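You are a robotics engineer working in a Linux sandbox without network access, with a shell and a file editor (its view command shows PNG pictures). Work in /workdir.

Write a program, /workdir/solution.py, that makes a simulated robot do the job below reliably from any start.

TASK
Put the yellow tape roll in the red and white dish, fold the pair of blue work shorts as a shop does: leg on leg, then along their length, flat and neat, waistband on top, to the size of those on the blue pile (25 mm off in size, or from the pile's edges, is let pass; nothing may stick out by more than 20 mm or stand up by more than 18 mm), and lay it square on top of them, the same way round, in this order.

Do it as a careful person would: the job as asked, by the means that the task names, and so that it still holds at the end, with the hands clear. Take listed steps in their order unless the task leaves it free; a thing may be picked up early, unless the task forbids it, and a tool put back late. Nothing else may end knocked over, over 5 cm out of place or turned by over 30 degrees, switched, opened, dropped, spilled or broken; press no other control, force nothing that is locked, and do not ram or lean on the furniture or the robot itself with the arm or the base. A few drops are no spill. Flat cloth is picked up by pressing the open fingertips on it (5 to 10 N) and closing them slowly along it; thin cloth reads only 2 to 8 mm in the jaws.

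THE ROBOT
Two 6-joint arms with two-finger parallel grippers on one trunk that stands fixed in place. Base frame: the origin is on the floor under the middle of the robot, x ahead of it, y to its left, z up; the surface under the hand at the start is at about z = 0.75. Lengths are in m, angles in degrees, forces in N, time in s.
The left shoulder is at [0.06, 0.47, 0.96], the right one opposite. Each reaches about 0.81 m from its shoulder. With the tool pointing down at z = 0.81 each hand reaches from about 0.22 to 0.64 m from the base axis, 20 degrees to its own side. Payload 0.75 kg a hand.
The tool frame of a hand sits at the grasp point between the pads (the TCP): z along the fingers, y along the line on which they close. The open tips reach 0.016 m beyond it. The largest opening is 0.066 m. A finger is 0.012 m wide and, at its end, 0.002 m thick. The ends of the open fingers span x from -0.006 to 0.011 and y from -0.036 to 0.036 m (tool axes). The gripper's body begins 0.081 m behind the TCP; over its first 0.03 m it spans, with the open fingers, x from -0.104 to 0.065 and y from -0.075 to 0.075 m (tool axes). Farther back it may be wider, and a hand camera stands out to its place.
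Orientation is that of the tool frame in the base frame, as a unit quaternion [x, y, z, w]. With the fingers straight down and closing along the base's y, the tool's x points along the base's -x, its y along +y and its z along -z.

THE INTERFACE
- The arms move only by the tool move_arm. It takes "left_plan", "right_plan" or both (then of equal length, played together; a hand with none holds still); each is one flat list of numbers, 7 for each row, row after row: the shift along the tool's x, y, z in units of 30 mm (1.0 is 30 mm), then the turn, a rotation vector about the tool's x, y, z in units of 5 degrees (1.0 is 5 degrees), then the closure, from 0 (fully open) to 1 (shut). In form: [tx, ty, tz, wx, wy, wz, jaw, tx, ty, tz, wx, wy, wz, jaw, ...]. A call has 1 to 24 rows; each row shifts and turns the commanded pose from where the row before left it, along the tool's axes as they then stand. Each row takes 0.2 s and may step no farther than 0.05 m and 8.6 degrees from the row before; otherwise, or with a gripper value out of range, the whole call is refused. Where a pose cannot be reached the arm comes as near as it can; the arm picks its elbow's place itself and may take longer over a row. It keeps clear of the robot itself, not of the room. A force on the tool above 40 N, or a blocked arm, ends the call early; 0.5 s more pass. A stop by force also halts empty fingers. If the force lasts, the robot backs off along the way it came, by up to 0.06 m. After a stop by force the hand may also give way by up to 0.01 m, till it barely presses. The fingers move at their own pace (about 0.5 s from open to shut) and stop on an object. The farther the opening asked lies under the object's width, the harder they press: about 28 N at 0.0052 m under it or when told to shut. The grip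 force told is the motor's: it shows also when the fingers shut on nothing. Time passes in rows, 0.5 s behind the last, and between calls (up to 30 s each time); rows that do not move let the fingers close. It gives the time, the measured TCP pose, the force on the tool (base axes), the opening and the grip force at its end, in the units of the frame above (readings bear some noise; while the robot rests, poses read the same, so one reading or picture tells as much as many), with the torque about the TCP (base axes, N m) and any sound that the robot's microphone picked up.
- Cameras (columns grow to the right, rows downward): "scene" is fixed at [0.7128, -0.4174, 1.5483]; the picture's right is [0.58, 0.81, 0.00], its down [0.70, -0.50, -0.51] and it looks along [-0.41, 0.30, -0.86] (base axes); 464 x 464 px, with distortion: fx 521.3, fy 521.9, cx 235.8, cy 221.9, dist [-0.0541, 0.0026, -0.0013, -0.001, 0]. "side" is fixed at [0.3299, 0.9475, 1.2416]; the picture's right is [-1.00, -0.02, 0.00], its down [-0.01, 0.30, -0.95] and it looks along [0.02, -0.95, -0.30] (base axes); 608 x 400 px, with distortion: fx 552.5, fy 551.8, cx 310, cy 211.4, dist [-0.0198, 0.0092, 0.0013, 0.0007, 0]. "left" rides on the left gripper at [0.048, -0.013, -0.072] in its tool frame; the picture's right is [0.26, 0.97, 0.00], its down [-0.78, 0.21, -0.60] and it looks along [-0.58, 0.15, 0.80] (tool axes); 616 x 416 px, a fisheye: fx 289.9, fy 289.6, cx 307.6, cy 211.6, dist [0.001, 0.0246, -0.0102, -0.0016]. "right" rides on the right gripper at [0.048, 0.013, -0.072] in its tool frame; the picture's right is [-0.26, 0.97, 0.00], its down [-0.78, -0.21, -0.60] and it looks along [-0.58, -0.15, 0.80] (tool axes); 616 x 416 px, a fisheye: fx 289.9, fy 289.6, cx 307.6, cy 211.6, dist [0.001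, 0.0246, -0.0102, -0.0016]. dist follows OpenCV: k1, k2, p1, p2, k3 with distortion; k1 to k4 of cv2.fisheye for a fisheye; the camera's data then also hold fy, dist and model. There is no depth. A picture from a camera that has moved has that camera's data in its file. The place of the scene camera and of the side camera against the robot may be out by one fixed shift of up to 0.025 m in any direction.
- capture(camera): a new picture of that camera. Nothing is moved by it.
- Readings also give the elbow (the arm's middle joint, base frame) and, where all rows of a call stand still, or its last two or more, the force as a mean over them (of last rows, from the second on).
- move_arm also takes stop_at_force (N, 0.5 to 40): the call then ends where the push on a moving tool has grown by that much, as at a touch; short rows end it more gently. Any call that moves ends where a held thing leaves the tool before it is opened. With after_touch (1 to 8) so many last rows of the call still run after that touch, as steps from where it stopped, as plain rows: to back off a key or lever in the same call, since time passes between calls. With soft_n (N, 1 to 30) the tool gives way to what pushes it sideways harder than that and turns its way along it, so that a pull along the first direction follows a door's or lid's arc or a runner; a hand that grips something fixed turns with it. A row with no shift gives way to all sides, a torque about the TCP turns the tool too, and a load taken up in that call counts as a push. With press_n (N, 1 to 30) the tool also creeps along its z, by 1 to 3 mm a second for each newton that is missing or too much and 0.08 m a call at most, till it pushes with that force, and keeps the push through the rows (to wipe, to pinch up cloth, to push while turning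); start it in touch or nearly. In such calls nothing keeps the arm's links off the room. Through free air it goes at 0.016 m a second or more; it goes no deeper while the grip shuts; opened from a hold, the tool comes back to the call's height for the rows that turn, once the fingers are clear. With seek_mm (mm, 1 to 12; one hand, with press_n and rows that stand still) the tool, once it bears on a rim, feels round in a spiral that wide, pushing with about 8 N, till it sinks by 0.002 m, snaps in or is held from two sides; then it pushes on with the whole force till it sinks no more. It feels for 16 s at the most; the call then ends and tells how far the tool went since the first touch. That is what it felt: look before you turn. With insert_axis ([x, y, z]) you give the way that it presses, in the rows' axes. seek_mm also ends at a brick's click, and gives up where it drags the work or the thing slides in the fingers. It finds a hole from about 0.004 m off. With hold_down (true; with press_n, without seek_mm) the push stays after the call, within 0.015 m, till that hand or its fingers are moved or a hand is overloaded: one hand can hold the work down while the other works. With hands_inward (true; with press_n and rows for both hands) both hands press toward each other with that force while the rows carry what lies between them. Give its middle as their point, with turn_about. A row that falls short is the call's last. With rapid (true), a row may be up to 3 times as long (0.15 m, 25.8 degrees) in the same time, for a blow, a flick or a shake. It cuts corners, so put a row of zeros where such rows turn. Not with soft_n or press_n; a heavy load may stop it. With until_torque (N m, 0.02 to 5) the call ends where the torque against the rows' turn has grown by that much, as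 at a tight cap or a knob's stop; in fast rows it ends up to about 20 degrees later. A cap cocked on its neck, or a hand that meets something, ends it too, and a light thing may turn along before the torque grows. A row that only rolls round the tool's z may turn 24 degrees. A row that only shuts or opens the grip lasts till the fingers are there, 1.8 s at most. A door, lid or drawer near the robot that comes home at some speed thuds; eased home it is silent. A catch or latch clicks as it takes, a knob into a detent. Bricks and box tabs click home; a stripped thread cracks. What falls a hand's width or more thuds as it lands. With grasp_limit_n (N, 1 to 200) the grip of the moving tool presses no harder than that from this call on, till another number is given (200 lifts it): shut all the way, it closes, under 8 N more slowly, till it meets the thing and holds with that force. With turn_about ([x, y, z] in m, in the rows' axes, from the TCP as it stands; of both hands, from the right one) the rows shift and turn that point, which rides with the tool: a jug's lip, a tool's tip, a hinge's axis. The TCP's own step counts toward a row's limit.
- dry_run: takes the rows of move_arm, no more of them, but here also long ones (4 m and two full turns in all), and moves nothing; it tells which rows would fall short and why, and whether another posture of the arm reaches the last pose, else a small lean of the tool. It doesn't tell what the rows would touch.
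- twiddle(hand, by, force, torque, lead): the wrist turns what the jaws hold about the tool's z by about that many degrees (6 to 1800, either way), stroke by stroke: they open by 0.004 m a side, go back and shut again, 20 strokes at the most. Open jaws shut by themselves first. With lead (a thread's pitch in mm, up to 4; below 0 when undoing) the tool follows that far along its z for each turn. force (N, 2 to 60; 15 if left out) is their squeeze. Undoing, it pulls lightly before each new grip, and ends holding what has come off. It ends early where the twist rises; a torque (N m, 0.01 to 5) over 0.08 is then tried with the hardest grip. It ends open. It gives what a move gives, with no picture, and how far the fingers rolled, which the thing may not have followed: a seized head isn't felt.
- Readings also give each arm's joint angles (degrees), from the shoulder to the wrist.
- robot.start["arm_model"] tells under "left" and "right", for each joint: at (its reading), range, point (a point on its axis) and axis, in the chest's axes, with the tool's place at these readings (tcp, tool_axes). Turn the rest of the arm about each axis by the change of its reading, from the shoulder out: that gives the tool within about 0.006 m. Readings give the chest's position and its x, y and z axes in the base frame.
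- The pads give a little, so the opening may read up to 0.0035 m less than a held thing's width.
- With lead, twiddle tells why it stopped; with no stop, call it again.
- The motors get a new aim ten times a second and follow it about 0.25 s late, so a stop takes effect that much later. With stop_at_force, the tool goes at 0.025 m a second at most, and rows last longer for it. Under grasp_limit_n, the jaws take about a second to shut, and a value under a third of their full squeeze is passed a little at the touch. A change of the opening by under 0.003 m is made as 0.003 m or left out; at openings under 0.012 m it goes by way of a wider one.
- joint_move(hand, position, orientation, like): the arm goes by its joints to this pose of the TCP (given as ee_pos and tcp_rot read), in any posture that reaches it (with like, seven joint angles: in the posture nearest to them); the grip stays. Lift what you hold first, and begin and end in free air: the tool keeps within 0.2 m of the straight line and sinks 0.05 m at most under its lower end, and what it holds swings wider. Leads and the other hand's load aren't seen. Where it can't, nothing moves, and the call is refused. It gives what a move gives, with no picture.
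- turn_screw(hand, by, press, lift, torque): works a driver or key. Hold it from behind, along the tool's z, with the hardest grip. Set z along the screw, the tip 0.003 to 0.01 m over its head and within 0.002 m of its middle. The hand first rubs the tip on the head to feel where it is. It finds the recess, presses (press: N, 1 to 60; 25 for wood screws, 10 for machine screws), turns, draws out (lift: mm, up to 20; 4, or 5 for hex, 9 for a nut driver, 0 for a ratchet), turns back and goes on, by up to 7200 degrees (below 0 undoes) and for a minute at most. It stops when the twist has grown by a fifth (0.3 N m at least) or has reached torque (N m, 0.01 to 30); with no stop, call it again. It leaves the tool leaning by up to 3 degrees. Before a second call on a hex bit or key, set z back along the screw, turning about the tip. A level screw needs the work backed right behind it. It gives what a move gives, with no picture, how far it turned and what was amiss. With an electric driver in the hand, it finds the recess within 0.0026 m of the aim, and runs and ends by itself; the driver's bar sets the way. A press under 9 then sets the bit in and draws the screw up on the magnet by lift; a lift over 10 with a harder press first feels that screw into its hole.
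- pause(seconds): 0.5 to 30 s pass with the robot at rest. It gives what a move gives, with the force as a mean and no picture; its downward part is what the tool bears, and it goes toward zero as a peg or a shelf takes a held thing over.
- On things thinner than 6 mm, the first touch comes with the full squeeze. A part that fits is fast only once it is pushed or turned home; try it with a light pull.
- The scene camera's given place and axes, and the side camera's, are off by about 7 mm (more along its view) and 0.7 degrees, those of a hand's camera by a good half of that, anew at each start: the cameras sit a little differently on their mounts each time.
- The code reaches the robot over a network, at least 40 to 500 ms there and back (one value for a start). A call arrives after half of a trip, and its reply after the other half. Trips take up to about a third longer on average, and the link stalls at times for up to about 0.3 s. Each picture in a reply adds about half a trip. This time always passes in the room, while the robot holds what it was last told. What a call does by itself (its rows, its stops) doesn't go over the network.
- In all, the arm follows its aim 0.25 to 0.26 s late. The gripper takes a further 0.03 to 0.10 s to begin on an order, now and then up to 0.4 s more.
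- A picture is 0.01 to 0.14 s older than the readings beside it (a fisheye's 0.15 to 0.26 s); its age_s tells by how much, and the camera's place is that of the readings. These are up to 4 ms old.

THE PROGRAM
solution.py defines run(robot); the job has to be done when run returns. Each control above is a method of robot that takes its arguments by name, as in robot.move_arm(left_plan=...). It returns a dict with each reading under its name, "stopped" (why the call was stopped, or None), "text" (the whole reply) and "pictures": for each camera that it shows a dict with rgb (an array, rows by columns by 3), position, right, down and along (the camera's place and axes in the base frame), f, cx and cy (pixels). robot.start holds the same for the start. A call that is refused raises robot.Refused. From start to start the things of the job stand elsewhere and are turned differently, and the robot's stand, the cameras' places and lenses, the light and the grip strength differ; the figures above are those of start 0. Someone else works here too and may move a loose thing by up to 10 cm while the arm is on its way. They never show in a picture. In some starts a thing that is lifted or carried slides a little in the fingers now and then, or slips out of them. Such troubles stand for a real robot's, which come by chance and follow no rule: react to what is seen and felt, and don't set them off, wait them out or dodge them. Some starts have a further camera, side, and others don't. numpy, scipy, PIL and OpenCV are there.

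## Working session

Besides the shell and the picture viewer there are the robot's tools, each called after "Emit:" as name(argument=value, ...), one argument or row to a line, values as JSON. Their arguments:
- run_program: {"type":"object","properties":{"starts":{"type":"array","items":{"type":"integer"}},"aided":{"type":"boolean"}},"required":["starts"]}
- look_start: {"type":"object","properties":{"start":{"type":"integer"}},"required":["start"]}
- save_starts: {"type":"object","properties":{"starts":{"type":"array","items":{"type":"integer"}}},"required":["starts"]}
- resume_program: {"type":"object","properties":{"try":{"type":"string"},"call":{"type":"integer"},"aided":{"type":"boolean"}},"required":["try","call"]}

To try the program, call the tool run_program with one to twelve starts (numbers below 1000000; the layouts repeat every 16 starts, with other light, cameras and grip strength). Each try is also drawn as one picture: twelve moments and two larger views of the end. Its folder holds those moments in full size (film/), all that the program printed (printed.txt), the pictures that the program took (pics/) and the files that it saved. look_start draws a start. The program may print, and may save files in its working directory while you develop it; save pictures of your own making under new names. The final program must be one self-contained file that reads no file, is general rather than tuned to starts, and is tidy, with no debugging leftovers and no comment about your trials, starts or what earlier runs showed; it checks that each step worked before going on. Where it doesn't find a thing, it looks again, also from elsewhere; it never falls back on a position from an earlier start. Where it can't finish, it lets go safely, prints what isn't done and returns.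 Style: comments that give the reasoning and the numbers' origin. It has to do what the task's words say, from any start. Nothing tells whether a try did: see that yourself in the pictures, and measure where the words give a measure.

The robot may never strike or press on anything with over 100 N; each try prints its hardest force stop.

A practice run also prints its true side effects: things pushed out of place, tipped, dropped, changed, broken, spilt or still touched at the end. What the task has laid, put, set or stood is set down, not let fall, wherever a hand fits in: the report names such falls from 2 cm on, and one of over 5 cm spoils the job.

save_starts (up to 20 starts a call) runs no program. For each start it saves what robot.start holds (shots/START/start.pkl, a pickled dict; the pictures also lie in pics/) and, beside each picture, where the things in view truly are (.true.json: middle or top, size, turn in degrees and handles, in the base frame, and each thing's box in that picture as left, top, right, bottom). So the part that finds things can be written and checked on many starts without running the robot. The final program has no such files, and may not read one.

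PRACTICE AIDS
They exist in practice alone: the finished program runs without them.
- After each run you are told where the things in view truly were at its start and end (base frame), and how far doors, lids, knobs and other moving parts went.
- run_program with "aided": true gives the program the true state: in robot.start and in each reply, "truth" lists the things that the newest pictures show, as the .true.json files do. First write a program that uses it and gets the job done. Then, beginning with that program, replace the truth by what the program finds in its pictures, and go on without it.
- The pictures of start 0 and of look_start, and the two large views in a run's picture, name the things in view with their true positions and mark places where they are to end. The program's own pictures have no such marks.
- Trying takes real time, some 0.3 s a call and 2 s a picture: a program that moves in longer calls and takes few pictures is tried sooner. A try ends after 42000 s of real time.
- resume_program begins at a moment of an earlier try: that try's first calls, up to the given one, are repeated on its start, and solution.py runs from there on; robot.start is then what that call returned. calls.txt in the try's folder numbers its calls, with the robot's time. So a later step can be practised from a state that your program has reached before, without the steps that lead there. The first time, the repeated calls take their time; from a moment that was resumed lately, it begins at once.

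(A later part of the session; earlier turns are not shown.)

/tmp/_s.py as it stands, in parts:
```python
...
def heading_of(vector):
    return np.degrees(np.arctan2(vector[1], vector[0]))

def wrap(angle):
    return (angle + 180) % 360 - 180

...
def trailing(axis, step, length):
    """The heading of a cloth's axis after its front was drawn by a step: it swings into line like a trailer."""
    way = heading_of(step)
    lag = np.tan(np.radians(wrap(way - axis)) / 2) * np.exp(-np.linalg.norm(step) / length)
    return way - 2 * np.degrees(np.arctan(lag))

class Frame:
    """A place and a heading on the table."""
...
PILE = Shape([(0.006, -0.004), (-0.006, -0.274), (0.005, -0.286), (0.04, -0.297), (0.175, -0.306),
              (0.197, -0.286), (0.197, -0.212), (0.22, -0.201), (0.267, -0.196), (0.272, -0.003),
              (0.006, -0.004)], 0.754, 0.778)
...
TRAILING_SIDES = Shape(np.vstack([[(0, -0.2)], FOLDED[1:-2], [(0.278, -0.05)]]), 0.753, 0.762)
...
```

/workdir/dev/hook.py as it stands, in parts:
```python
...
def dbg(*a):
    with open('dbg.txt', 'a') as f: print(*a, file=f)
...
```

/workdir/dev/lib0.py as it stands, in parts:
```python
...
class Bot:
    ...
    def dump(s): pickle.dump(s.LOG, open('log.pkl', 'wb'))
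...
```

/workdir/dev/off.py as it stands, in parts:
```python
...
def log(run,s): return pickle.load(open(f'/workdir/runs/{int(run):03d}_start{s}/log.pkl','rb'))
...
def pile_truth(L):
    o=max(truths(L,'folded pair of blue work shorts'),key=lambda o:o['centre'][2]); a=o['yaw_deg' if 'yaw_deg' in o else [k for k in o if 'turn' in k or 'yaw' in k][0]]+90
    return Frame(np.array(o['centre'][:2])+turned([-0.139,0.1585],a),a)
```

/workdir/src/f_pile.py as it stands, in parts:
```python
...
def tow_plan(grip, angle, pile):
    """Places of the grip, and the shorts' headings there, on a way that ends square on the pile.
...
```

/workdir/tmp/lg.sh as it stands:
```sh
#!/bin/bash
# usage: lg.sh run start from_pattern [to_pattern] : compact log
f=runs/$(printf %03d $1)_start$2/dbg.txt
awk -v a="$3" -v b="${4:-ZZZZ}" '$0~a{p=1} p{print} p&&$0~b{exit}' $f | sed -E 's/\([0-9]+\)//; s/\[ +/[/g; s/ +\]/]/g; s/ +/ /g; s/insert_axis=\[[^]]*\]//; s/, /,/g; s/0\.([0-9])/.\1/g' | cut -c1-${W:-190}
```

View /workdir/tmp/a.png

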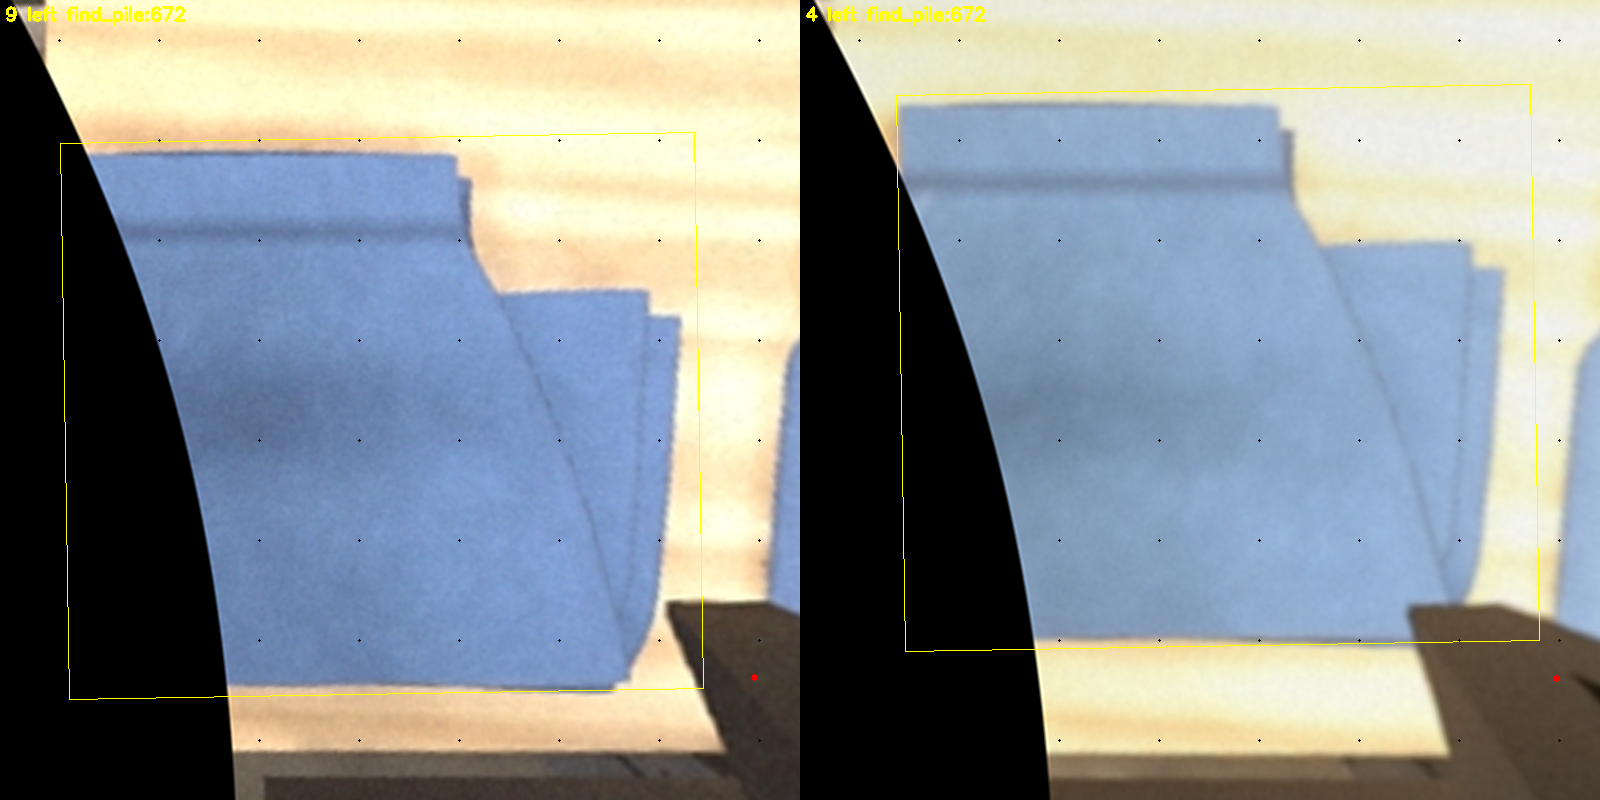

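View /workdir/runs/016_start9/film.png

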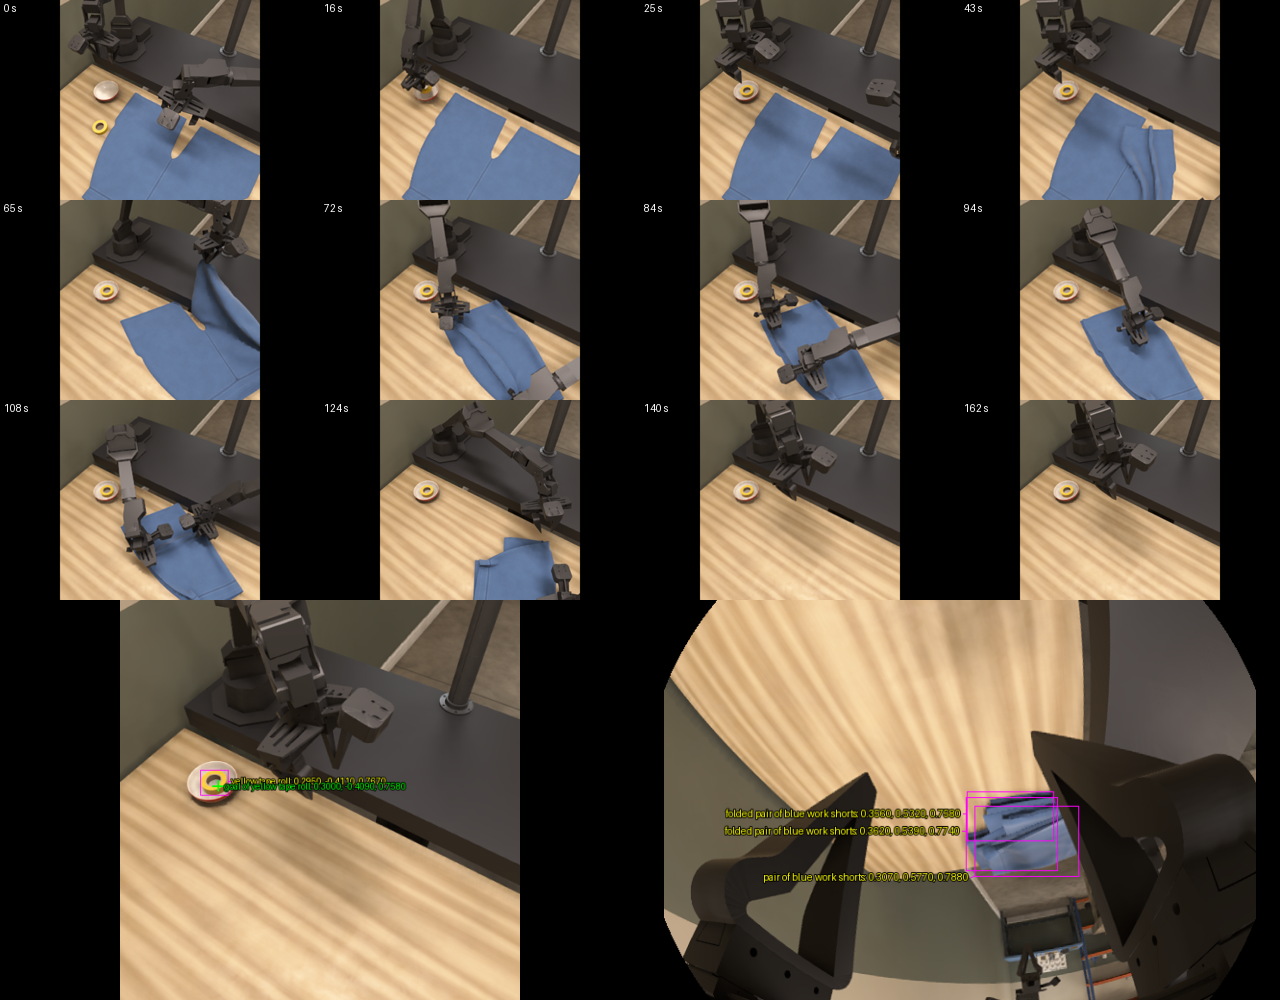

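```bash
cd /workdir; cat > tmp/tow2.py <<'E'
import sys,re; sys.path.insert(0,'dev')
from off import *
exec(open('src/c_arms.py').read()+open('src/d_tape.py').read()+open('src/e_fold.py').read()+open('src/f_pile.py').read())
np.set_printoptions(precision=3)
run=16; D={}
for s in (4,9,11,6,8,0):
    L=log(run,s); txt=open(f'runs/016_start{s}/dbg.txt').read()
    m=re.findall(r"fit PILE guess .*? -> \[ *([\d.]+) +([\d.]+) *\] (-?[\d.]+) seen [\d.]+ left",txt)[-1]; pile=Frame(list(map(float,m[:2])),float(m[2]))
    fits=re.findall(r"fit TRAILING_SIDES guess \[.*?\] (-?[\d.]+) -> \[.*?\] (-?[\d.]+) seen ([\d.]+)",txt)
    es=[e for e in L if e[0].startswith('cap right watch_tow')]+[e for e in L if e[0]=='cap right placed']
    down=[e for e in L if e[0].startswith('move draw_onto_pile:1062')][0][1]['left_ee_pos']
    print('== start',s,'pile',pile.origin,pile.angle, 'truth',pile_truth(L).origin,pile_truth(L).angle); D[s]=[]
    for i,e in enumerate(es):
        o=[o for o in e[1]['truth'] if o['name'].startswith('pair')][0]; C=np.array(o['own_corners'])[:,:2]; n=np.array(o['neck'][:2])
        t=np.array((e[1]['state']['left_ee_pos'] if i<len(fits) else down)[:2])
        path=None; est=None
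        if i<len(fits):
            g,f,seen=map(float,fits[i]); est=f if seen>0.2 else g
            places,angles=tow_plan(t,est,pile); r=np.r_[0,np.cumsum(np.linalg.norm(np.diff(places,axis=0),axis=1))]
            st=r[-1] if r[-1]<0.2 else min(0.16,r[-1]-0.12); mk=np.linspace(0,st,30); path=np.array([np.interp(mk,r,v) for v in places.T]).T
        a=[heading_of(n-t)-9, heading_of(C[2]-t)+31.6, heading_of(C[1]-t)+57.9, heading_of(C[2]-n)+90, heading_of(C[2]-C[1])-58.3]
        print(i,t,'fit',fits[i] if i<len(fits) else '','| neck,waist,hem,band,notch',np.round(a,1),'dist',np.round([np.linalg.norm(p-t) for p in (n,C[2],C[1])],3),'z',o['own_corners'][1][2],o['own_corners'][2][2],o['neck'][2])
        D[s].append((t,np.mean(a[:3]),path))
pickle.dump(D,open('tmp/towdata.pkl','wb'))
def sim(s,axis,length):
    out=[]
    for (t,a,path),(t2,a2,_) in zip(D[s],D[s][1:]):
        p=path+np.linspace(0,1,len(path))[:,None]*(t2-path[-1]); h=a+axis
        for d in np.diff(p,axis=0): h=trailing(h,d,length)
        out.append(wrap(h-axis-a2))
    return out
for S in ((4,9,11),(4,),(9,),(11,),(6,)):
    f=least_squares(lambda x:np.concatenate([sim(s,*x) for s in S]),[134,0.2],x_scale=[1,0.01]); print(S,f.x,np.round(f.fun,1))
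E
python tmp/tow2.py
```

```text
== start 4 pile [0.244 0.681] 1.3 truth [0.244 0.677] 1.0
0 [0.393 0.239] fit ('-40.0', '-39.3', '0.35') | neck,waist,hem,band,notch [-38.  -35.  -45.6 -38.2 -50.4] dist [0.251 0.282 0.292] z 0.752 0.752 0.773
1 [0.502 0.349] fit ('-61.7', '-62.7', '0.27') | neck,waist,hem,band,notch [-63.5 -60.5 -71.3 -63.  -76.1] dist [0.249 0.282 0.292] z 0.752 0.752 0.772
2 [0.558 0.483] fit ('-62.3', '-62.3', '0.30') | neck,waist,hem,band,notch [-55.6 -51.7 -60.9 -52.9 -63.9] dist [0.252 0.29  0.308] z 0.752 0.753 0.773
3 [0.461 0.602] fit ('-34.5', '-28.8', '0.27') | neck,waist,hem,band,notch [-21.3 -16.2 -24.5 -16.2 -25.6] dist [0.252 0.295 0.321] z 0.752 0.753 0.774
4 [0.373 0.607] fit ('-8.9', '-1.2', '0.08') | neck,waist,hem,band,notch [ 0.3  5.2 -2.2  4.  -4.4] dist [0.254 0.294 0.317] z 0.754 0.753 0.772
5 [0.268 0.637] fit  | neck,waist,hem,band,notch [ 9.7 15.6  8.6 15.8  6.3] dist [0.258 0.303 0.326] z 0.784 0.753 0.779
== start 9 pile [0.222 0.7  ] 0.7 truth [0.22  0.695] 1.0
0 [0.459 0.274] fit ('-58.0', '-59.5', '0.23') | neck,waist,hem,band,notch [-60.4 -58.2 -63.4 -59.9 -77. ] dist [0.25  0.286 0.277] z 0.753 0.754 0.768
1 [0.537 0.402] fit ('-66.4', '-65.7', '0.20') | neck,waist,hem,band,notch [-66.3 -64.2 -69.6 -66.4 -83.4] dist [0.252 0.286 0.276] z 0.753 0.754 0.768
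2 [0.496 0.547] fit ('-46.8', '-41.7', '0.31') | neck,waist,hem,band,notch [-35.4 -33.3 -36.7 -33.9 -48.5] dist [0.247 0.286 0.285] z 0.752 0.754 0.769
3 [0.367 0.623] fit ('-14.7', '-8.5', '0.39') | neck,waist,hem,band,notch [ -3.9  -1.1  -2.2  -4.2 -14.5] dist [0.255 0.287 0.287] z 0.752 0.753 0.766
4 [0.281 0.587] fit ('13.2', '21.9', '0.29') | neck,waist,hem,band,notch [17.2 21.8 22.  15.6  5.7] dist [0.268 0.292 0.285] z 0.752 0.752 0.798
5 [0.243 0.438] fit ('60.5', '68.7', '0.17') | neck,waist,hem,band,notch [59.8 64.  64.4 61.7 42.2] dist [0.263 0.3   0.279] z 0.752 0.788 0.803
6 [0.206 0.517] fit ('38.6', '38.1', '0.16') | neck,waist,hem,band,notch [40.8 42.7 39.3 45.  27. ] dist [0.239 0.286 0.284] z 0.77 0.787 0.8
7 [0.24  0.651] fit  | neck,waist,hem,band,notch [ 5.4  4.3 -0.4  7.  -8.6] dist [0.224 0.269 0.276] z 0.785 0.787 0.798
== start 11 pile [0.328 0.706] -4.1 truth [0.326 0.704] -4.0
0 [0.318 0.261] fit ('-18.0', '-18.6', '0.43') | neck,waist,hem,band,notch [-12.  -11.6 -25.4 -12.9 -30.1] dist [0.239 0.272 0.277] z 0.752 0.755 0.769
1 [0.442 0.35 ] fit ('-53.2', '-51.0', '0.28') | neck,waist,hem,band,notch [-50.7 -51.4 -66.  -51.8 -69.6] dist [0.232 0.268 0.275] z 0.752 0.755 0.768
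2 [0.575 0.426] fit ('-73.9', '-69.6', '0.31') | neck,waist,hem,band,notch [-70.3 -69.6 -82.1 -70.  -85.3] dist [0.239 0.276 0.288] z 0.752 0.755 0.767
3 [0.598 0.559] fit ('-59.6', '-56.3', '0.28') | neck,waist,hem,band,notch [-46.2 -44.8 -55.4 -44.1 -58.6] dist [0.238 0.28  0.295] z 0.752 0.755 0.769
4 [0.473 0.637] fit ('-25.4', '-24.4', '0.22') | neck,waist,hem,band,notch [-10.6  -9.5 -17.8 -10.  -22.9] dist [0.241 0.278 0.29 ] z 0.752 0.754 0.766
5 [0.35  0.663] fit  | neck,waist,hem,band,notch [ 8.  12.3  4.1 13.4 -2.4] dist [0.245 0.291 0.299] z 0.789 0.785 0.762
== start 6 pile [0.229 0.708] 0.4 truth [0.231 0.696] 1.0
0 [0.477 0.266] fit ('-58.0', '-62.4', '0.20') | neck,waist,hem,band,notch [ -70.7  -74.2  -55.2  -67.7 -127.1] dist [0.226 0.286 0.246] z 0.751 0.752 0.752
1 [0.549 0.398] fit ('-63.8', '-74.5', '0.18') | neck,waist,hem,band,notch [ -79.9  -79.1  -59.5  -78.1 -133.7] dist [0.249 0.293 0.253] z 0.751 0.754 0.753
2 [0.506 0.541] fit ('-44.5', '-32.6', '0.15') | neck,waist,hem,band,notch [-43.1 -41.9 -22.4 -40.5 -96.3] dist [0.25  0.297 0.256] z 0.751 0.754 0.753
3 [0.383 0.634] fit ('-18.1', '-20.3', '0.21') | neck,waist,hem,band,notch [-11.   -9.8   9.7  -9.1 -63.8] dist [0.253 0.297 0.257] z 0.751 0.754 0.754
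4 [0.257 0.669] fit  | neck,waist,hem,band,notch [  2.7   6.9  30.7   7.5 -13.3] dist [0.263 0.31  0.305] z 0.787 0.782 0.747
== start 8 pile [0.3   0.687] -1.9 truth [0.285 0.682] -1.0
0 [0.318 0.261] fit ('-18.0', '-25.1', '0.26') | neck,waist,hem,band,notch [-34.3 -25.2 -24.8   2.5 -64.4] dist [0.182 0.315 0.251] z 0.751 0.756 0.751
1 [0.446 0.343] fit ('-58.8', '-64.2', '0.19') | neck,waist,hem,band,notch [-85.2 -65.4 -63.7 -27.  -87.2] dist [0.163 0.312 0.29 ] z 0.755 0.757 0.752
2 [0.586 0.404] fit ('-80.8', '-89.0', '0.17') | neck,waist,hem,band,notch [-118.9  -94.1  -89.6  -55.  -113.3] dist [0.184 0.319 0.301] z 0.756 0.757 0.755
3 [0.583 0.552] fit ('-61.0', '-67.0', '0.15') | neck,waist,hem,band,notch [-95.9 -69.4 -62.9 -31.2 -83.2] dist [0.196 0.321 0.313] z 0.754 0.759 0.756
4 [0.458 0.637] fit ('-28.1', '-30.5', '0.22') | neck,waist,hem,band,notch [-55.8 -33.2 -25.8  -5.8 -44.8] dist [0.215 0.315 0.311] z 0.757 0.759 0.755
5 [0.331 0.651] fit  | neck,waist,hem,band,notch [-25.4  -8.2  -0.2  -4.8 -20.1] dist [0.27  0.322 0.317] z 0.783 0.761 0.764
== start 0 pile [0.211 0.69 ] 1.9 truth [0.214 0.685] 2.0
0 [0.457 0.275] fit ('-58.0', '-64.6', '0.36') | neck,waist,hem,band,notch [-77.5 -62.8 -64.9 -42.2 -80.1] dist [0.205 0.299 0.291] z 0.751 0.767 0.751
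1 [0.537 0.402] fit ('-68.9', '-79.7', '0.37') | neck,waist,hem,band,notch [-100.7  -81.4  -82.3  -78.1  -94.9] dist [0.252 0.299 0.299] z 0.751 0.771 0.751
2 [0.505 0.552] fit ('-56.3', '-58.5', '0.39') | neck,waist,hem,band,notch [-81.  -57.  -54.9 -49.3 -64.5] dist [0.254 0.303 0.313] z 0.752 0.77 0.751
3 [0.389 0.648] fit ('-28.0', '-25.3', '0.19') | neck,waist,hem,band,notch [-47.8 -24.8 -22.6 -22.2 -29.8] dist [0.26  0.301 0.317] z 0.757 0.773 0.751
4 [0.24  0.651] fit  | neck,waist,hem,band,notch [ 4.3 10.8  8.9  7.5  0.7] dist [0.277 0.313 0.324] z 0.784 0.791 0.765
(4, 9, 11) [124.208   0.192] [ 5.2 -2.1 -2.4  1.3  3.   5.1 -4.7 -0.9  3.1  3.9 -1.8 -1.5  2.6 -1.2 -7.   0.1  3. ]
(4,) [127.93    0.171] [ 1.6 -3.4 -1.2  3.   2.2]
(9,) [123.47    0.201] [ 5.5 -5.3 -1.7  2.2  1.9 -0.7  0.2]
(11,) [122.619   0.183] [ 1.9 -0.9 -5.5  2.   4.4]
(6,) [143.611   0.083] [-1.6 -2.4  0.7  3.4]
```

```bash
cd /workdir; for k in 0 3 4 5 7 9; do echo == $k; grep -E "right p=" runs/010_start$k/dbg.txt | sed -n 1,5p | sed -E 's/p=.*w=/w=/' | tr '\n' '|'; echo; done; for k in 0 1 2 3 4 5 6 7 8 9 10 11; do echo "== $k"; W=150 tmp/lg.sh 16 $k "fit STRIP" "fold_along_length:984.* R " | grep -E "pinch:640|fold_along_length:984" | sed -E 's/ p=.*w=/ w=/; s/press_n=8//; s/pinch:640 shut//; s/fold_along_length:984 move/LAID/; s/STOP.*/STOP/' | awk '{$1="";printf "%s |",$0}'; echo; done
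```

```text
== 0
pressed1 t=31.4(516) right w=0.0457 g=0|shut t=37.4(648) right w=0.0047 g=4|down t=48.1(910) right w=0.0047 g=4|pressed3 t=61.2(1308) right w=0.0396 g=0|pressed1 t=73.3(1611) right w=0.0396 g=0|
== 3
pressed0 t=25.7(511) right w=0.0457 g=0|shut t=31.9(689) right w=0.0035 g=4|down t=44.2(1016) right w=0.0022 g=33|pressed2 t=59.2(1336) right w=0.0396 g=0|pressed0 t=71.7(1596) right w=0.0396 g=0|
== 4
pressed0 t=21.8(400) right w=0.0456 g=0|shut t=27.9(606) right w=0.0039 g=4|down t=38.7(890) right w=0.0039 g=4|pressed1 t=53.3(1198) right w=0.0398 g=0|pressed0 t=64.0(1436) right w=0.0398 g=0|
== 5
pressed0 t=23.7(444) right w=0.0457 g=0|shut t=30.1(648) right w=0.0039 g=7|down t=41.4(952) right w=0.0039 g=7|pressed2 t=54.0(1267) right w=0.0394 g=0|pressed1 t=66.8(1651) right w=0.0394 g=0|
== 7
pressed1 t=21.9(412) right w=0.0458 g=0|shut t=27.9(606) right w=0.0066 g=7|down t=38.5(892) right w=0.0034 g=33|pressed1 t=47.9(1181) right w=0.0392 g=0|pressed1 t=59.6(1562) right w=0.0394 g=1|
== 9
pressed1 t=29.2(502) right w=0.0458 g=0|shut t=31.5(573) right w=0.0040 g=28|down t=42.1(857) right w=0.0036 g=28|pressed3 t=54.4(1123) right w=0.0401 g=0|pressed1 t=65.9(1342) right w=0.0401 g=0|
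== 0
 t=118.1 L n=3 w=.0086 g=27 | t=118.1 R n=3 w=.0032 g=28 | t=128.7 R n=3 w=.0040 g=28 press_n=10 | t=139.8 R n=3 w=.0083 g=18 press_n=12 | t=15.4 LAID L n=14 w=.0079 g=25 | t=15.4 LAID R n=14 w=.0043 g=7 |
== 1
 t=116.7 L n=3 w=.0210 g=2 STOP | t=116.7 R n=3 w=.0216 g=0 STOP | t=122.2 L n=1 w=.0080 g=16 | t=122.2 R n=1 w=.0036 g=8 | t=123.0 L n=1 w=.0080 g=15 | t=123.0 R n=1 w=.0036 g=7 | t=123.8 L n=1 w=.0080 g=15 | t=123.8 R n=1 w=.0036 g=7 | t=136.3 R n=3 w=.0062 g=15 press_n=10 | t=144.6 LAID L n=15 w=.0080 g=0 STOP | t=144.6 LAID R n=15 w=.0036 g=33 STOP |
== 2
 t=128.5 L n=3 w=.0047 g=5 | t=128.5 R n=3 w=.0034 g=24 | t=129.3 L n=1 w=.0047 g=5 | t=129.3 R n=1 w=.0034 g=24 | t=13.1 L n=1 w=.0047 g=5 | t=13.1 R n=1 w=.0034 g=24 | t=13.9 L n=1 w=.0047 g=5 | t=13.9 R n=1 w=.0034 g=24 | t=146.1 L n=3 w=.0043 g=5 press_n=10 | t=146.1 R n=3 w=.0047 g=6 press_n=10 | t=146.9 L n=1 w=.0043 g=5 press_n=10 | t=146.9 R n=1 w=.0047 g=7 press_n=10 | t=147.8 L n=1 w=.0043 g=5 press_n=10 | t=147.8 R n=1 w=.0047 g=7 press_n=10 | t=148.6 L n=1 w=.0043 g=5 press_n=10 | t=148.6 R n=1 w=.0047 g=7 press_n=10 | t=157.8 L n=3 w=.0034 g=24 press_n=12 | t=157.8 R n=3 w=.0037 g=24 press_n=12 | t=166.3 LAID L n=14 w=.0034 g=24 | t=166.3 LAID R n=14 w=.0037 g=24 |
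== 3

== 4
 t=116.5 L n=3 w=.0074 g=27 | t=116.5 R n=3 w=.0086 g=26 | t=126.6 LAID L n=15 w=.0031 g=27 | t=126.6 LAID R n=15 w=.0066 g=27 |
== 5
 t=126.8 L n=3 w=.0102 g=30 | t=126.8 R n=3 w=.0079 g=15 | t=127.8 L n=1 w=.0102 g=30 | t=127.8 R n=1 w=.0079 g=15 | t=128.7 L n=1 w=.0102 g=30 | t=128.7 R n=1 w=.0079 g=15 | t=129.6 L n=1 w=.0102 g=30 | t=129.6 R n=1 w=.0079 g=15 | t=138.4 LAID L n=14 w=.0097 g=0 | t=138.4 LAID R n=14 w=.0069 g=2 |
== 6
 t=112.4 L n=3 w=.0060 g=19 | t=112.4 R n=3 w=.0047 g=8 | t=113.2 L n=1 w=.0060 g=18 | t=113.2 R n=1 w=.0047 g=7 | t=114.0 L n=1 w=.0060 g=18 | t=114.0 R n=1 w=.0047 g=8 | t=114.8 L n=1 w=.0060 g=18 | t=114.8 R n=1 w=.0047 g=8 | t=122.9 R n=3 w=.0037 g=30 press_n=10 | t=13.9 R n=3 w=.0215 g=3 press_n=12 STOP | t=132.5 R n=1 w=.0047 g=30 press_n=12 | t=141.3 LAID L n=15 w=.0051 g=26 | t=141.3 LAID R n=15 w=.0042 g=30 |
== 7
 t=116.8 L n=3 w=.0074 g=26 | t=116.8 R n=3 w=.0068 g=11 | t=117.5 L n=1 w=.0074 g=26 | t=117.5 R n=1 w=.0068 g=11 | t=118.3 L n=1 w=.0074 g=27 | t=118.3 R n=1 w=.0068 g=11 | t=119.0 L n=1 w=.0074 g=27 | t=119.0 R n=1 w=.0068 g=11 | t=129.1 LAID L n=15 w=.0070 g=0 | t=129.1 LAID R n=15 w=.0072 g=6 |
== 8
 t=151.2 L n=3 w=.0088 g=20 | t=151.2 R n=3 w=.0085 g=22 | t=16.0 LAID L n=14 w=.0086 g=20 | t=16.0 LAID R n=14 w=.0067 g=16 |
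== 9
 t=108.2 L n=3 w=.0207 g=2 STOP | t=108.2 R n=3 w=.0219 g=2 STOP | t=11.2 L n=1 w=.0078 g=28 | t=11.2 R n=1 w=.0070 g=28 | t=12.9 LAID L n=14 w=.0067 g=28 | t=12.9 LAID R n=14 w=.0067 g=28 |
== 10
 t=119.2 L n=3 w=.0051 g=6 | t=119.2 R n=3 w=.0032 g=10 | t=12.0 L n=1 w=.0051 g=6 | t=12.0 R n=1 w=.0032 g=9 | t=12.8 L n=1 w=.0051 g=6 | t=12.8 R n=1 w=.0032 g=10 | t=121.6 L n=1 w=.0051 g=6 | t=121.6 R n=1 w=.0032 g=9 | t=134.6 L n=3 w=.0045 g=8 press_n=10 | t=134.6 R n=3 w=.0061 g=8 press_n=10 | t=135.4 L n=1 w=.0045 g=8 press_n=10 | t=135.4 R n=1 w=.0061 g=8 press_n=10 | t=136.2 L n=1 w=.0045 g=8 press_n=10 | t=136.2 R n=1 w=.0061 g=8 press_n=10 | t=137.1 L n=1 w=.0045 g=8 press_n=10 | t=137.1 R n=1 w=.0061 g=8 press_n=10 | t=149.7 L n=3 w=.0080 g=10 press_n=12 | t=15.5 L n=1 w=.0080 g=10 press_n=12 | t=151.3 L n=1 w=.0080 g=10 press_n=12 | t=152.1 L n=1 w=.0080 g=10 press_n=12 | t=161.3 LAID L n=15 w=.0083 g=0 | t=161.3 LAID R n=15 w=.0064 g=4 |
== 11
 t=111.3 L n=3 w=.0067 g=19 | t=111.3 R n=3 w=.0080 g=17 | t=119.8 LAID L n=14 w=.0064 g=18 | t=119.8 LAID R n=14 w=.0064 g=14 |
```

```bash
cd /workdir; for k in 2 8 3; do echo "== $k"; W=175 tmp/lg.sh 16 $k "fit WAIST" "find_corner:790 move R" | grep -v -E "touch:62[34]|take_waist:824|find_corner:790"; done; for k in 0 1 4 5; do echo "== $k"; grep -B2 -A1 "passed its limit" runs/016_start$k/dbg.txt | cut -c1-130; done
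```

```text
== 2
 fit WAIST_CORNER guess [.697 .219] 9.8 -> [.694 .222] 11.7 seen .20 left w=[1.4 -1.8 1.3] dp=[0. -0. -0.]
 40 t=42.0 touch:627 grip L n=4 p=[.678 .225 .787] d=[1 -1 2] F=[-16 6 7] w=.0660 g=0 press_n=3  
 41 t=44.0 take_waist:827 move L n=7 p=[.694 .17 .786] d=[5 5 2] F=[-22 11 9] w=.0660 g=0 press_n=3  
 42 t=45.4 take_waist:829 move L n=1 p=[.696 .166 .791] d=[2 -4 4] F=[-19 7 2] w=.0000 g=18 
 43 t=46.2 take_waist:830 shut L n=1 p=[.697 .166 .791] d=[3 -4 5] F=[-17 6 3] w=.0000 g=19 
 44 t=47.2 take_waist:833 move L n=2 p=[.682 .219 .816] d=[5 -6 1] F=[19 -6 -7] w=.0660 g=0 
 46 cap left find_corner:791 corners [[.216,.11,.752],[.223,-.298,.754],[.703,-.179,.755],[.687,.207,.761]] top .791 neck [.703,.02,.752]
 fit WAIST_CORNER guess [.686 .222] 11.7 -> [.69 .215] 7.4 seen .20 left w=[1.6 -1.8 1.3] dp=[-0. 0. -0.]
 50 t=52.8 touch:627 grip L n=4 p=[.676 .218 .788] d=[2 -2 3] F=[-16 4 9] w=.0660 g=0 press_n=4  
 51 t=54.9 take_waist:827 move L n=7 p=[.687 .165 .787] d=[6 5 3] F=[-20 9 6] w=.0660 g=0 press_n=4  
 52 t=56.2 take_waist:829 move L n=1 p=[.69 .16 .794] d=[3 -5 7] F=[-18 6 3] w=.0034 g=23 
 53 t=57.0 take_waist:830 shut L n=1 p=[.691 .16 .794] d=[3 -5 7] F=[-16 5 3] w=.0034 g=24 
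== 8
 fit WAIST_CORNER guess [.692 .23] 15.5 -> [.695 .231] 16.2 seen .23 left w=[3.8 -.4 0.] dp=[-0. -0. 0.]
 40 t=46.5 touch:627 grip L n=4 p=[.679 .232 .793] d=[1 -1 8] F=[-15 4 7] w=.0659 g=0 press_n=3  
 41 t=48.6 take_waist:827 move L n=7 p=[.699 .182 .794] d=[4 7 9] F=[-20 10 9] w=.0660 g=0 press_n=3  
 42 t=49.5 take_waist:829 move L n=1 p=[.701 .179 .798] d=[1 -3 4] F=[-20 5 4] w=.0000 g=33 
 43 t=5.4 take_waist:830 shut L n=1 p=[.701 .179 .798] d=[2 -3 5] F=[-19 6 4] w=.0000 g=32 
 44 t=51.5 take_waist:833 move L n=2 p=[.682 .229 .817] d=[4 -5 2] F=[18 -4 -5] w=.0660 g=0 
 46 cap left find_corner:791 corners [[.215,.115,.752],[.223,-.298,.754],[.703,-.179,.755],[.683,.204,.76]] top .786 neck [.703,.019,.752]
 fit WAIST_CORNER guess [.696 .218] 11.2 -> [.699 .214] 7.9 seen .22 left w=[4. -.3 0.] dp=[-0. 0. 0.]
 50 t=57.6 touch:627 grip L n=4 p=[.684 .217 .794] d=[2 -3 10] F=[-9 4 8] w=.0659 g=0 press_n=4  
 51 t=59.1 touch:627 grip L n=4 p=[.685 .217 .794] d=[2 -3 0] F=[-10 6 9] w=.0659 g=0 press_n=4  
 52 t=6.5 touch:627 grip L n=4 p=[.685 .217 .794] d=[2 -3 0] F=[-9 3 10] w=.0659 g=0 press_n=4  
 53 t=62.0 touch:627 grip L n=4 p=[.685 .217 .794] d=[2 -3 0] F=[-12 4 8] w=.0659 g=0 press_n=4  
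 54 t=63.5 touch:627 grip L n=4 p=[.685 .217 .794] d=[2 -3 0] F=[-12 4 9] w=.0659 g=0 press_n=4  
 55 t=65.6 take_waist:827 move L n=7 p=[.697 .167 .795] d=[7 8 11] F=[-23 11 9] w=.0660 g=0 press_n=4  
 56 t=67.0 take_waist:829 move L n=1 p=[.701 .163 .802] d=[4 -4 7] F=[-23 8 4] w=.0000 g=26 
 57 t=67.9 take_waist:830 shut L n=1 p=[.701 .163 .803] d=[4 -4 7] F=[-21 7 4] w=.0000 g=26 
 58 t=69.1 take_waist:833 move L n=2 p=[.688 .213 .818] d=[5 -6 3] F=[20 -6 -6] w=.0657 g=0 
 60 cap left find_corner:791 corners [[.209,.115,.752],[.226,-.298,.753],[.704,-.172,.756],[.679,.217,.76]] top .787 neck [.699,.025,.752]
 fit WAIST_CORNER guess [.691 .222] 7.9 -> [.69 .225] 9.3 seen .21 left w=[4. -.3 0.] dp=[0. -0. 0.]
 64 t=75.1 touch:627 grip L n=4 p=[.674 .23 .793] d=[0 0 9] F=[-2 2 10] w=.0651 g=0 press_n=5  
 65 t=77.2 take_waist:827 move L n=7 p=[.685 .179 .794] d=[1 9 10] F=[-18 9 7] w=.0657 g=1 press_n=5  
 66 t=78.1 take_waist:829 move L n=1 p=[.681 .177 .796] d=[-3 -1 1] F=[-8 3 -2] w=.0015 g=33 
 67 t=79.0 take_waist:830 shut L n=1 p=[.681 .178 .796] d=[-3 -1 2] F=[-8 2 -2] w=.0015 g=32 
== 3
 fit WAIST_CORNER guess [.689 .235] 19.4 -> [.689 .236] 19.8 seen .20 left w=[2.7 .6 -.1] dp=[0. -0. 0.]
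 41 t=54.0 touch:627 grip L n=4 p=[.672 .237 .791] d=[0 0 6] F=[-1 1 7] w=.0653 g=0 press_n=3  
 42 t=56.3 take_waist:827 move L n=7 p=[.692 .189 .792] d=[-1 8 7] F=[-15 6 5] w=.0660 g=0 press_n=3  
 43 t=57.5 take_waist:829 move L n=1 p=[.688 .189 .791] d=[-4 1 0] F=[-5 1 1] w=.0014 g=33 
 44 t=58.5 take_waist:830 shut L n=1 p=[.688 .189 .793] d=[-3 0 1] F=[-5 0 -5] w=.0014 g=33 
== 0
133 t=177.9(4756) touch:627 grip L n=4 p=[0.232 0.631 0.803] d=[ 0  0 -7] F=[1 0 6] w=0.0659 g=0 press_n=8 
134 t=179.3(4780) touch:627 grip L n=4 p=[0.232 0.632 0.797] d=[ 0  1 -6] F=[0 2 9] w=0.0659 g=0 press_n=8 
135 t=180.6(4803) touch:627 grip L n=4 p=[0.232 0.632 0.797] d=[0 1 0] F=[-3 -1  3] w=0.0659 g=0 press_n=8 STOP stopped in row 4 (
136 t=181.6(4820) pat:1071 move L n=2 p=[0.23  0.629 0.865] d=[-2 -2 -5] F=[ 0  1 -7] w=0.0659 g=0  
== 1
134 t=171.5(3777) touch:627 grip L n=4 p=[0.275 0.618 0.794] d=[-1  0 -4] F=[-2 -3 12] w=0.0658 g=0 press_n=8 
135 t=172.9(3783) touch:627 grip L n=4 p=[0.275 0.619 0.793] d=[ 0  1 -1] F=[-3  0 14] w=0.0658 g=0 press_n=8 
136 t=173.5(3786) pat:1071 move L n=2 p=[0.276 0.62  0.795] d=[  0   1 -75] F=[-2 -2 12] w=0.0658 g=0  STOP stopped in row 1 (left
137 cap right pat corners [[0.37, 0.058, 0.751], [0.316, -0.048, 0.751], [0.422, -0.145, 0.753], [0.647, 0.011, 0.762]] top 0.843 
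== 4
129 t=161.7(4068) touch:627 grip L n=4 p=[0.268 0.456 0.803] d=[ 0  0 -7] F=[1 0 6] w=0.0659 g=0 press_n=8 
130 t=163.2(4117) touch:627 grip L n=4 p=[0.268 0.456 0.796] d=[ 0  0 -7] F=[1 1 6] w=0.0659 g=0 press_n=8 
131 t=164.9(4177) touch:627 grip L n=4 p=[0.268 0.457 0.795] d=[ 0  0 -1] F=[-2  2  5] w=0.0659 g=0 press_n=8 STOP stopped in row 
132 t=166.0(4210) pat:1071 move L n=2 p=[0.266 0.456 0.865] d=[-2  0 -5] F=[ 2 -2 -6] w=0.0659 g=0  
== 5
121 t=169.6(3423) touch:627 grip L n=4 p=[0.231 0.622 0.802] d=[ 0 -1 -8] F=[3 1 6] w=0.0658 g=0 press_n=8 
122 t=171.2(3428) touch:627 grip L n=4 p=[0.231 0.623 0.797] d=[ 0  0 -5] F=[4 2 6] w=0.0658 g=0 press_n=8 
123 t=172.5(3433) touch:627 grip L n=4 p=[0.231 0.623 0.797] d=[0 0 0] F=[2 0 1] w=0.0657 g=0 press_n=8 STOP stopped in row 3 (lef
124 t=173.6(3438) pat:1071 move L n=2 p=[0.229 0.62  0.866] d=[-2 -2 -4] F=[-2  1 -7] w=0.0658 g=0  
```

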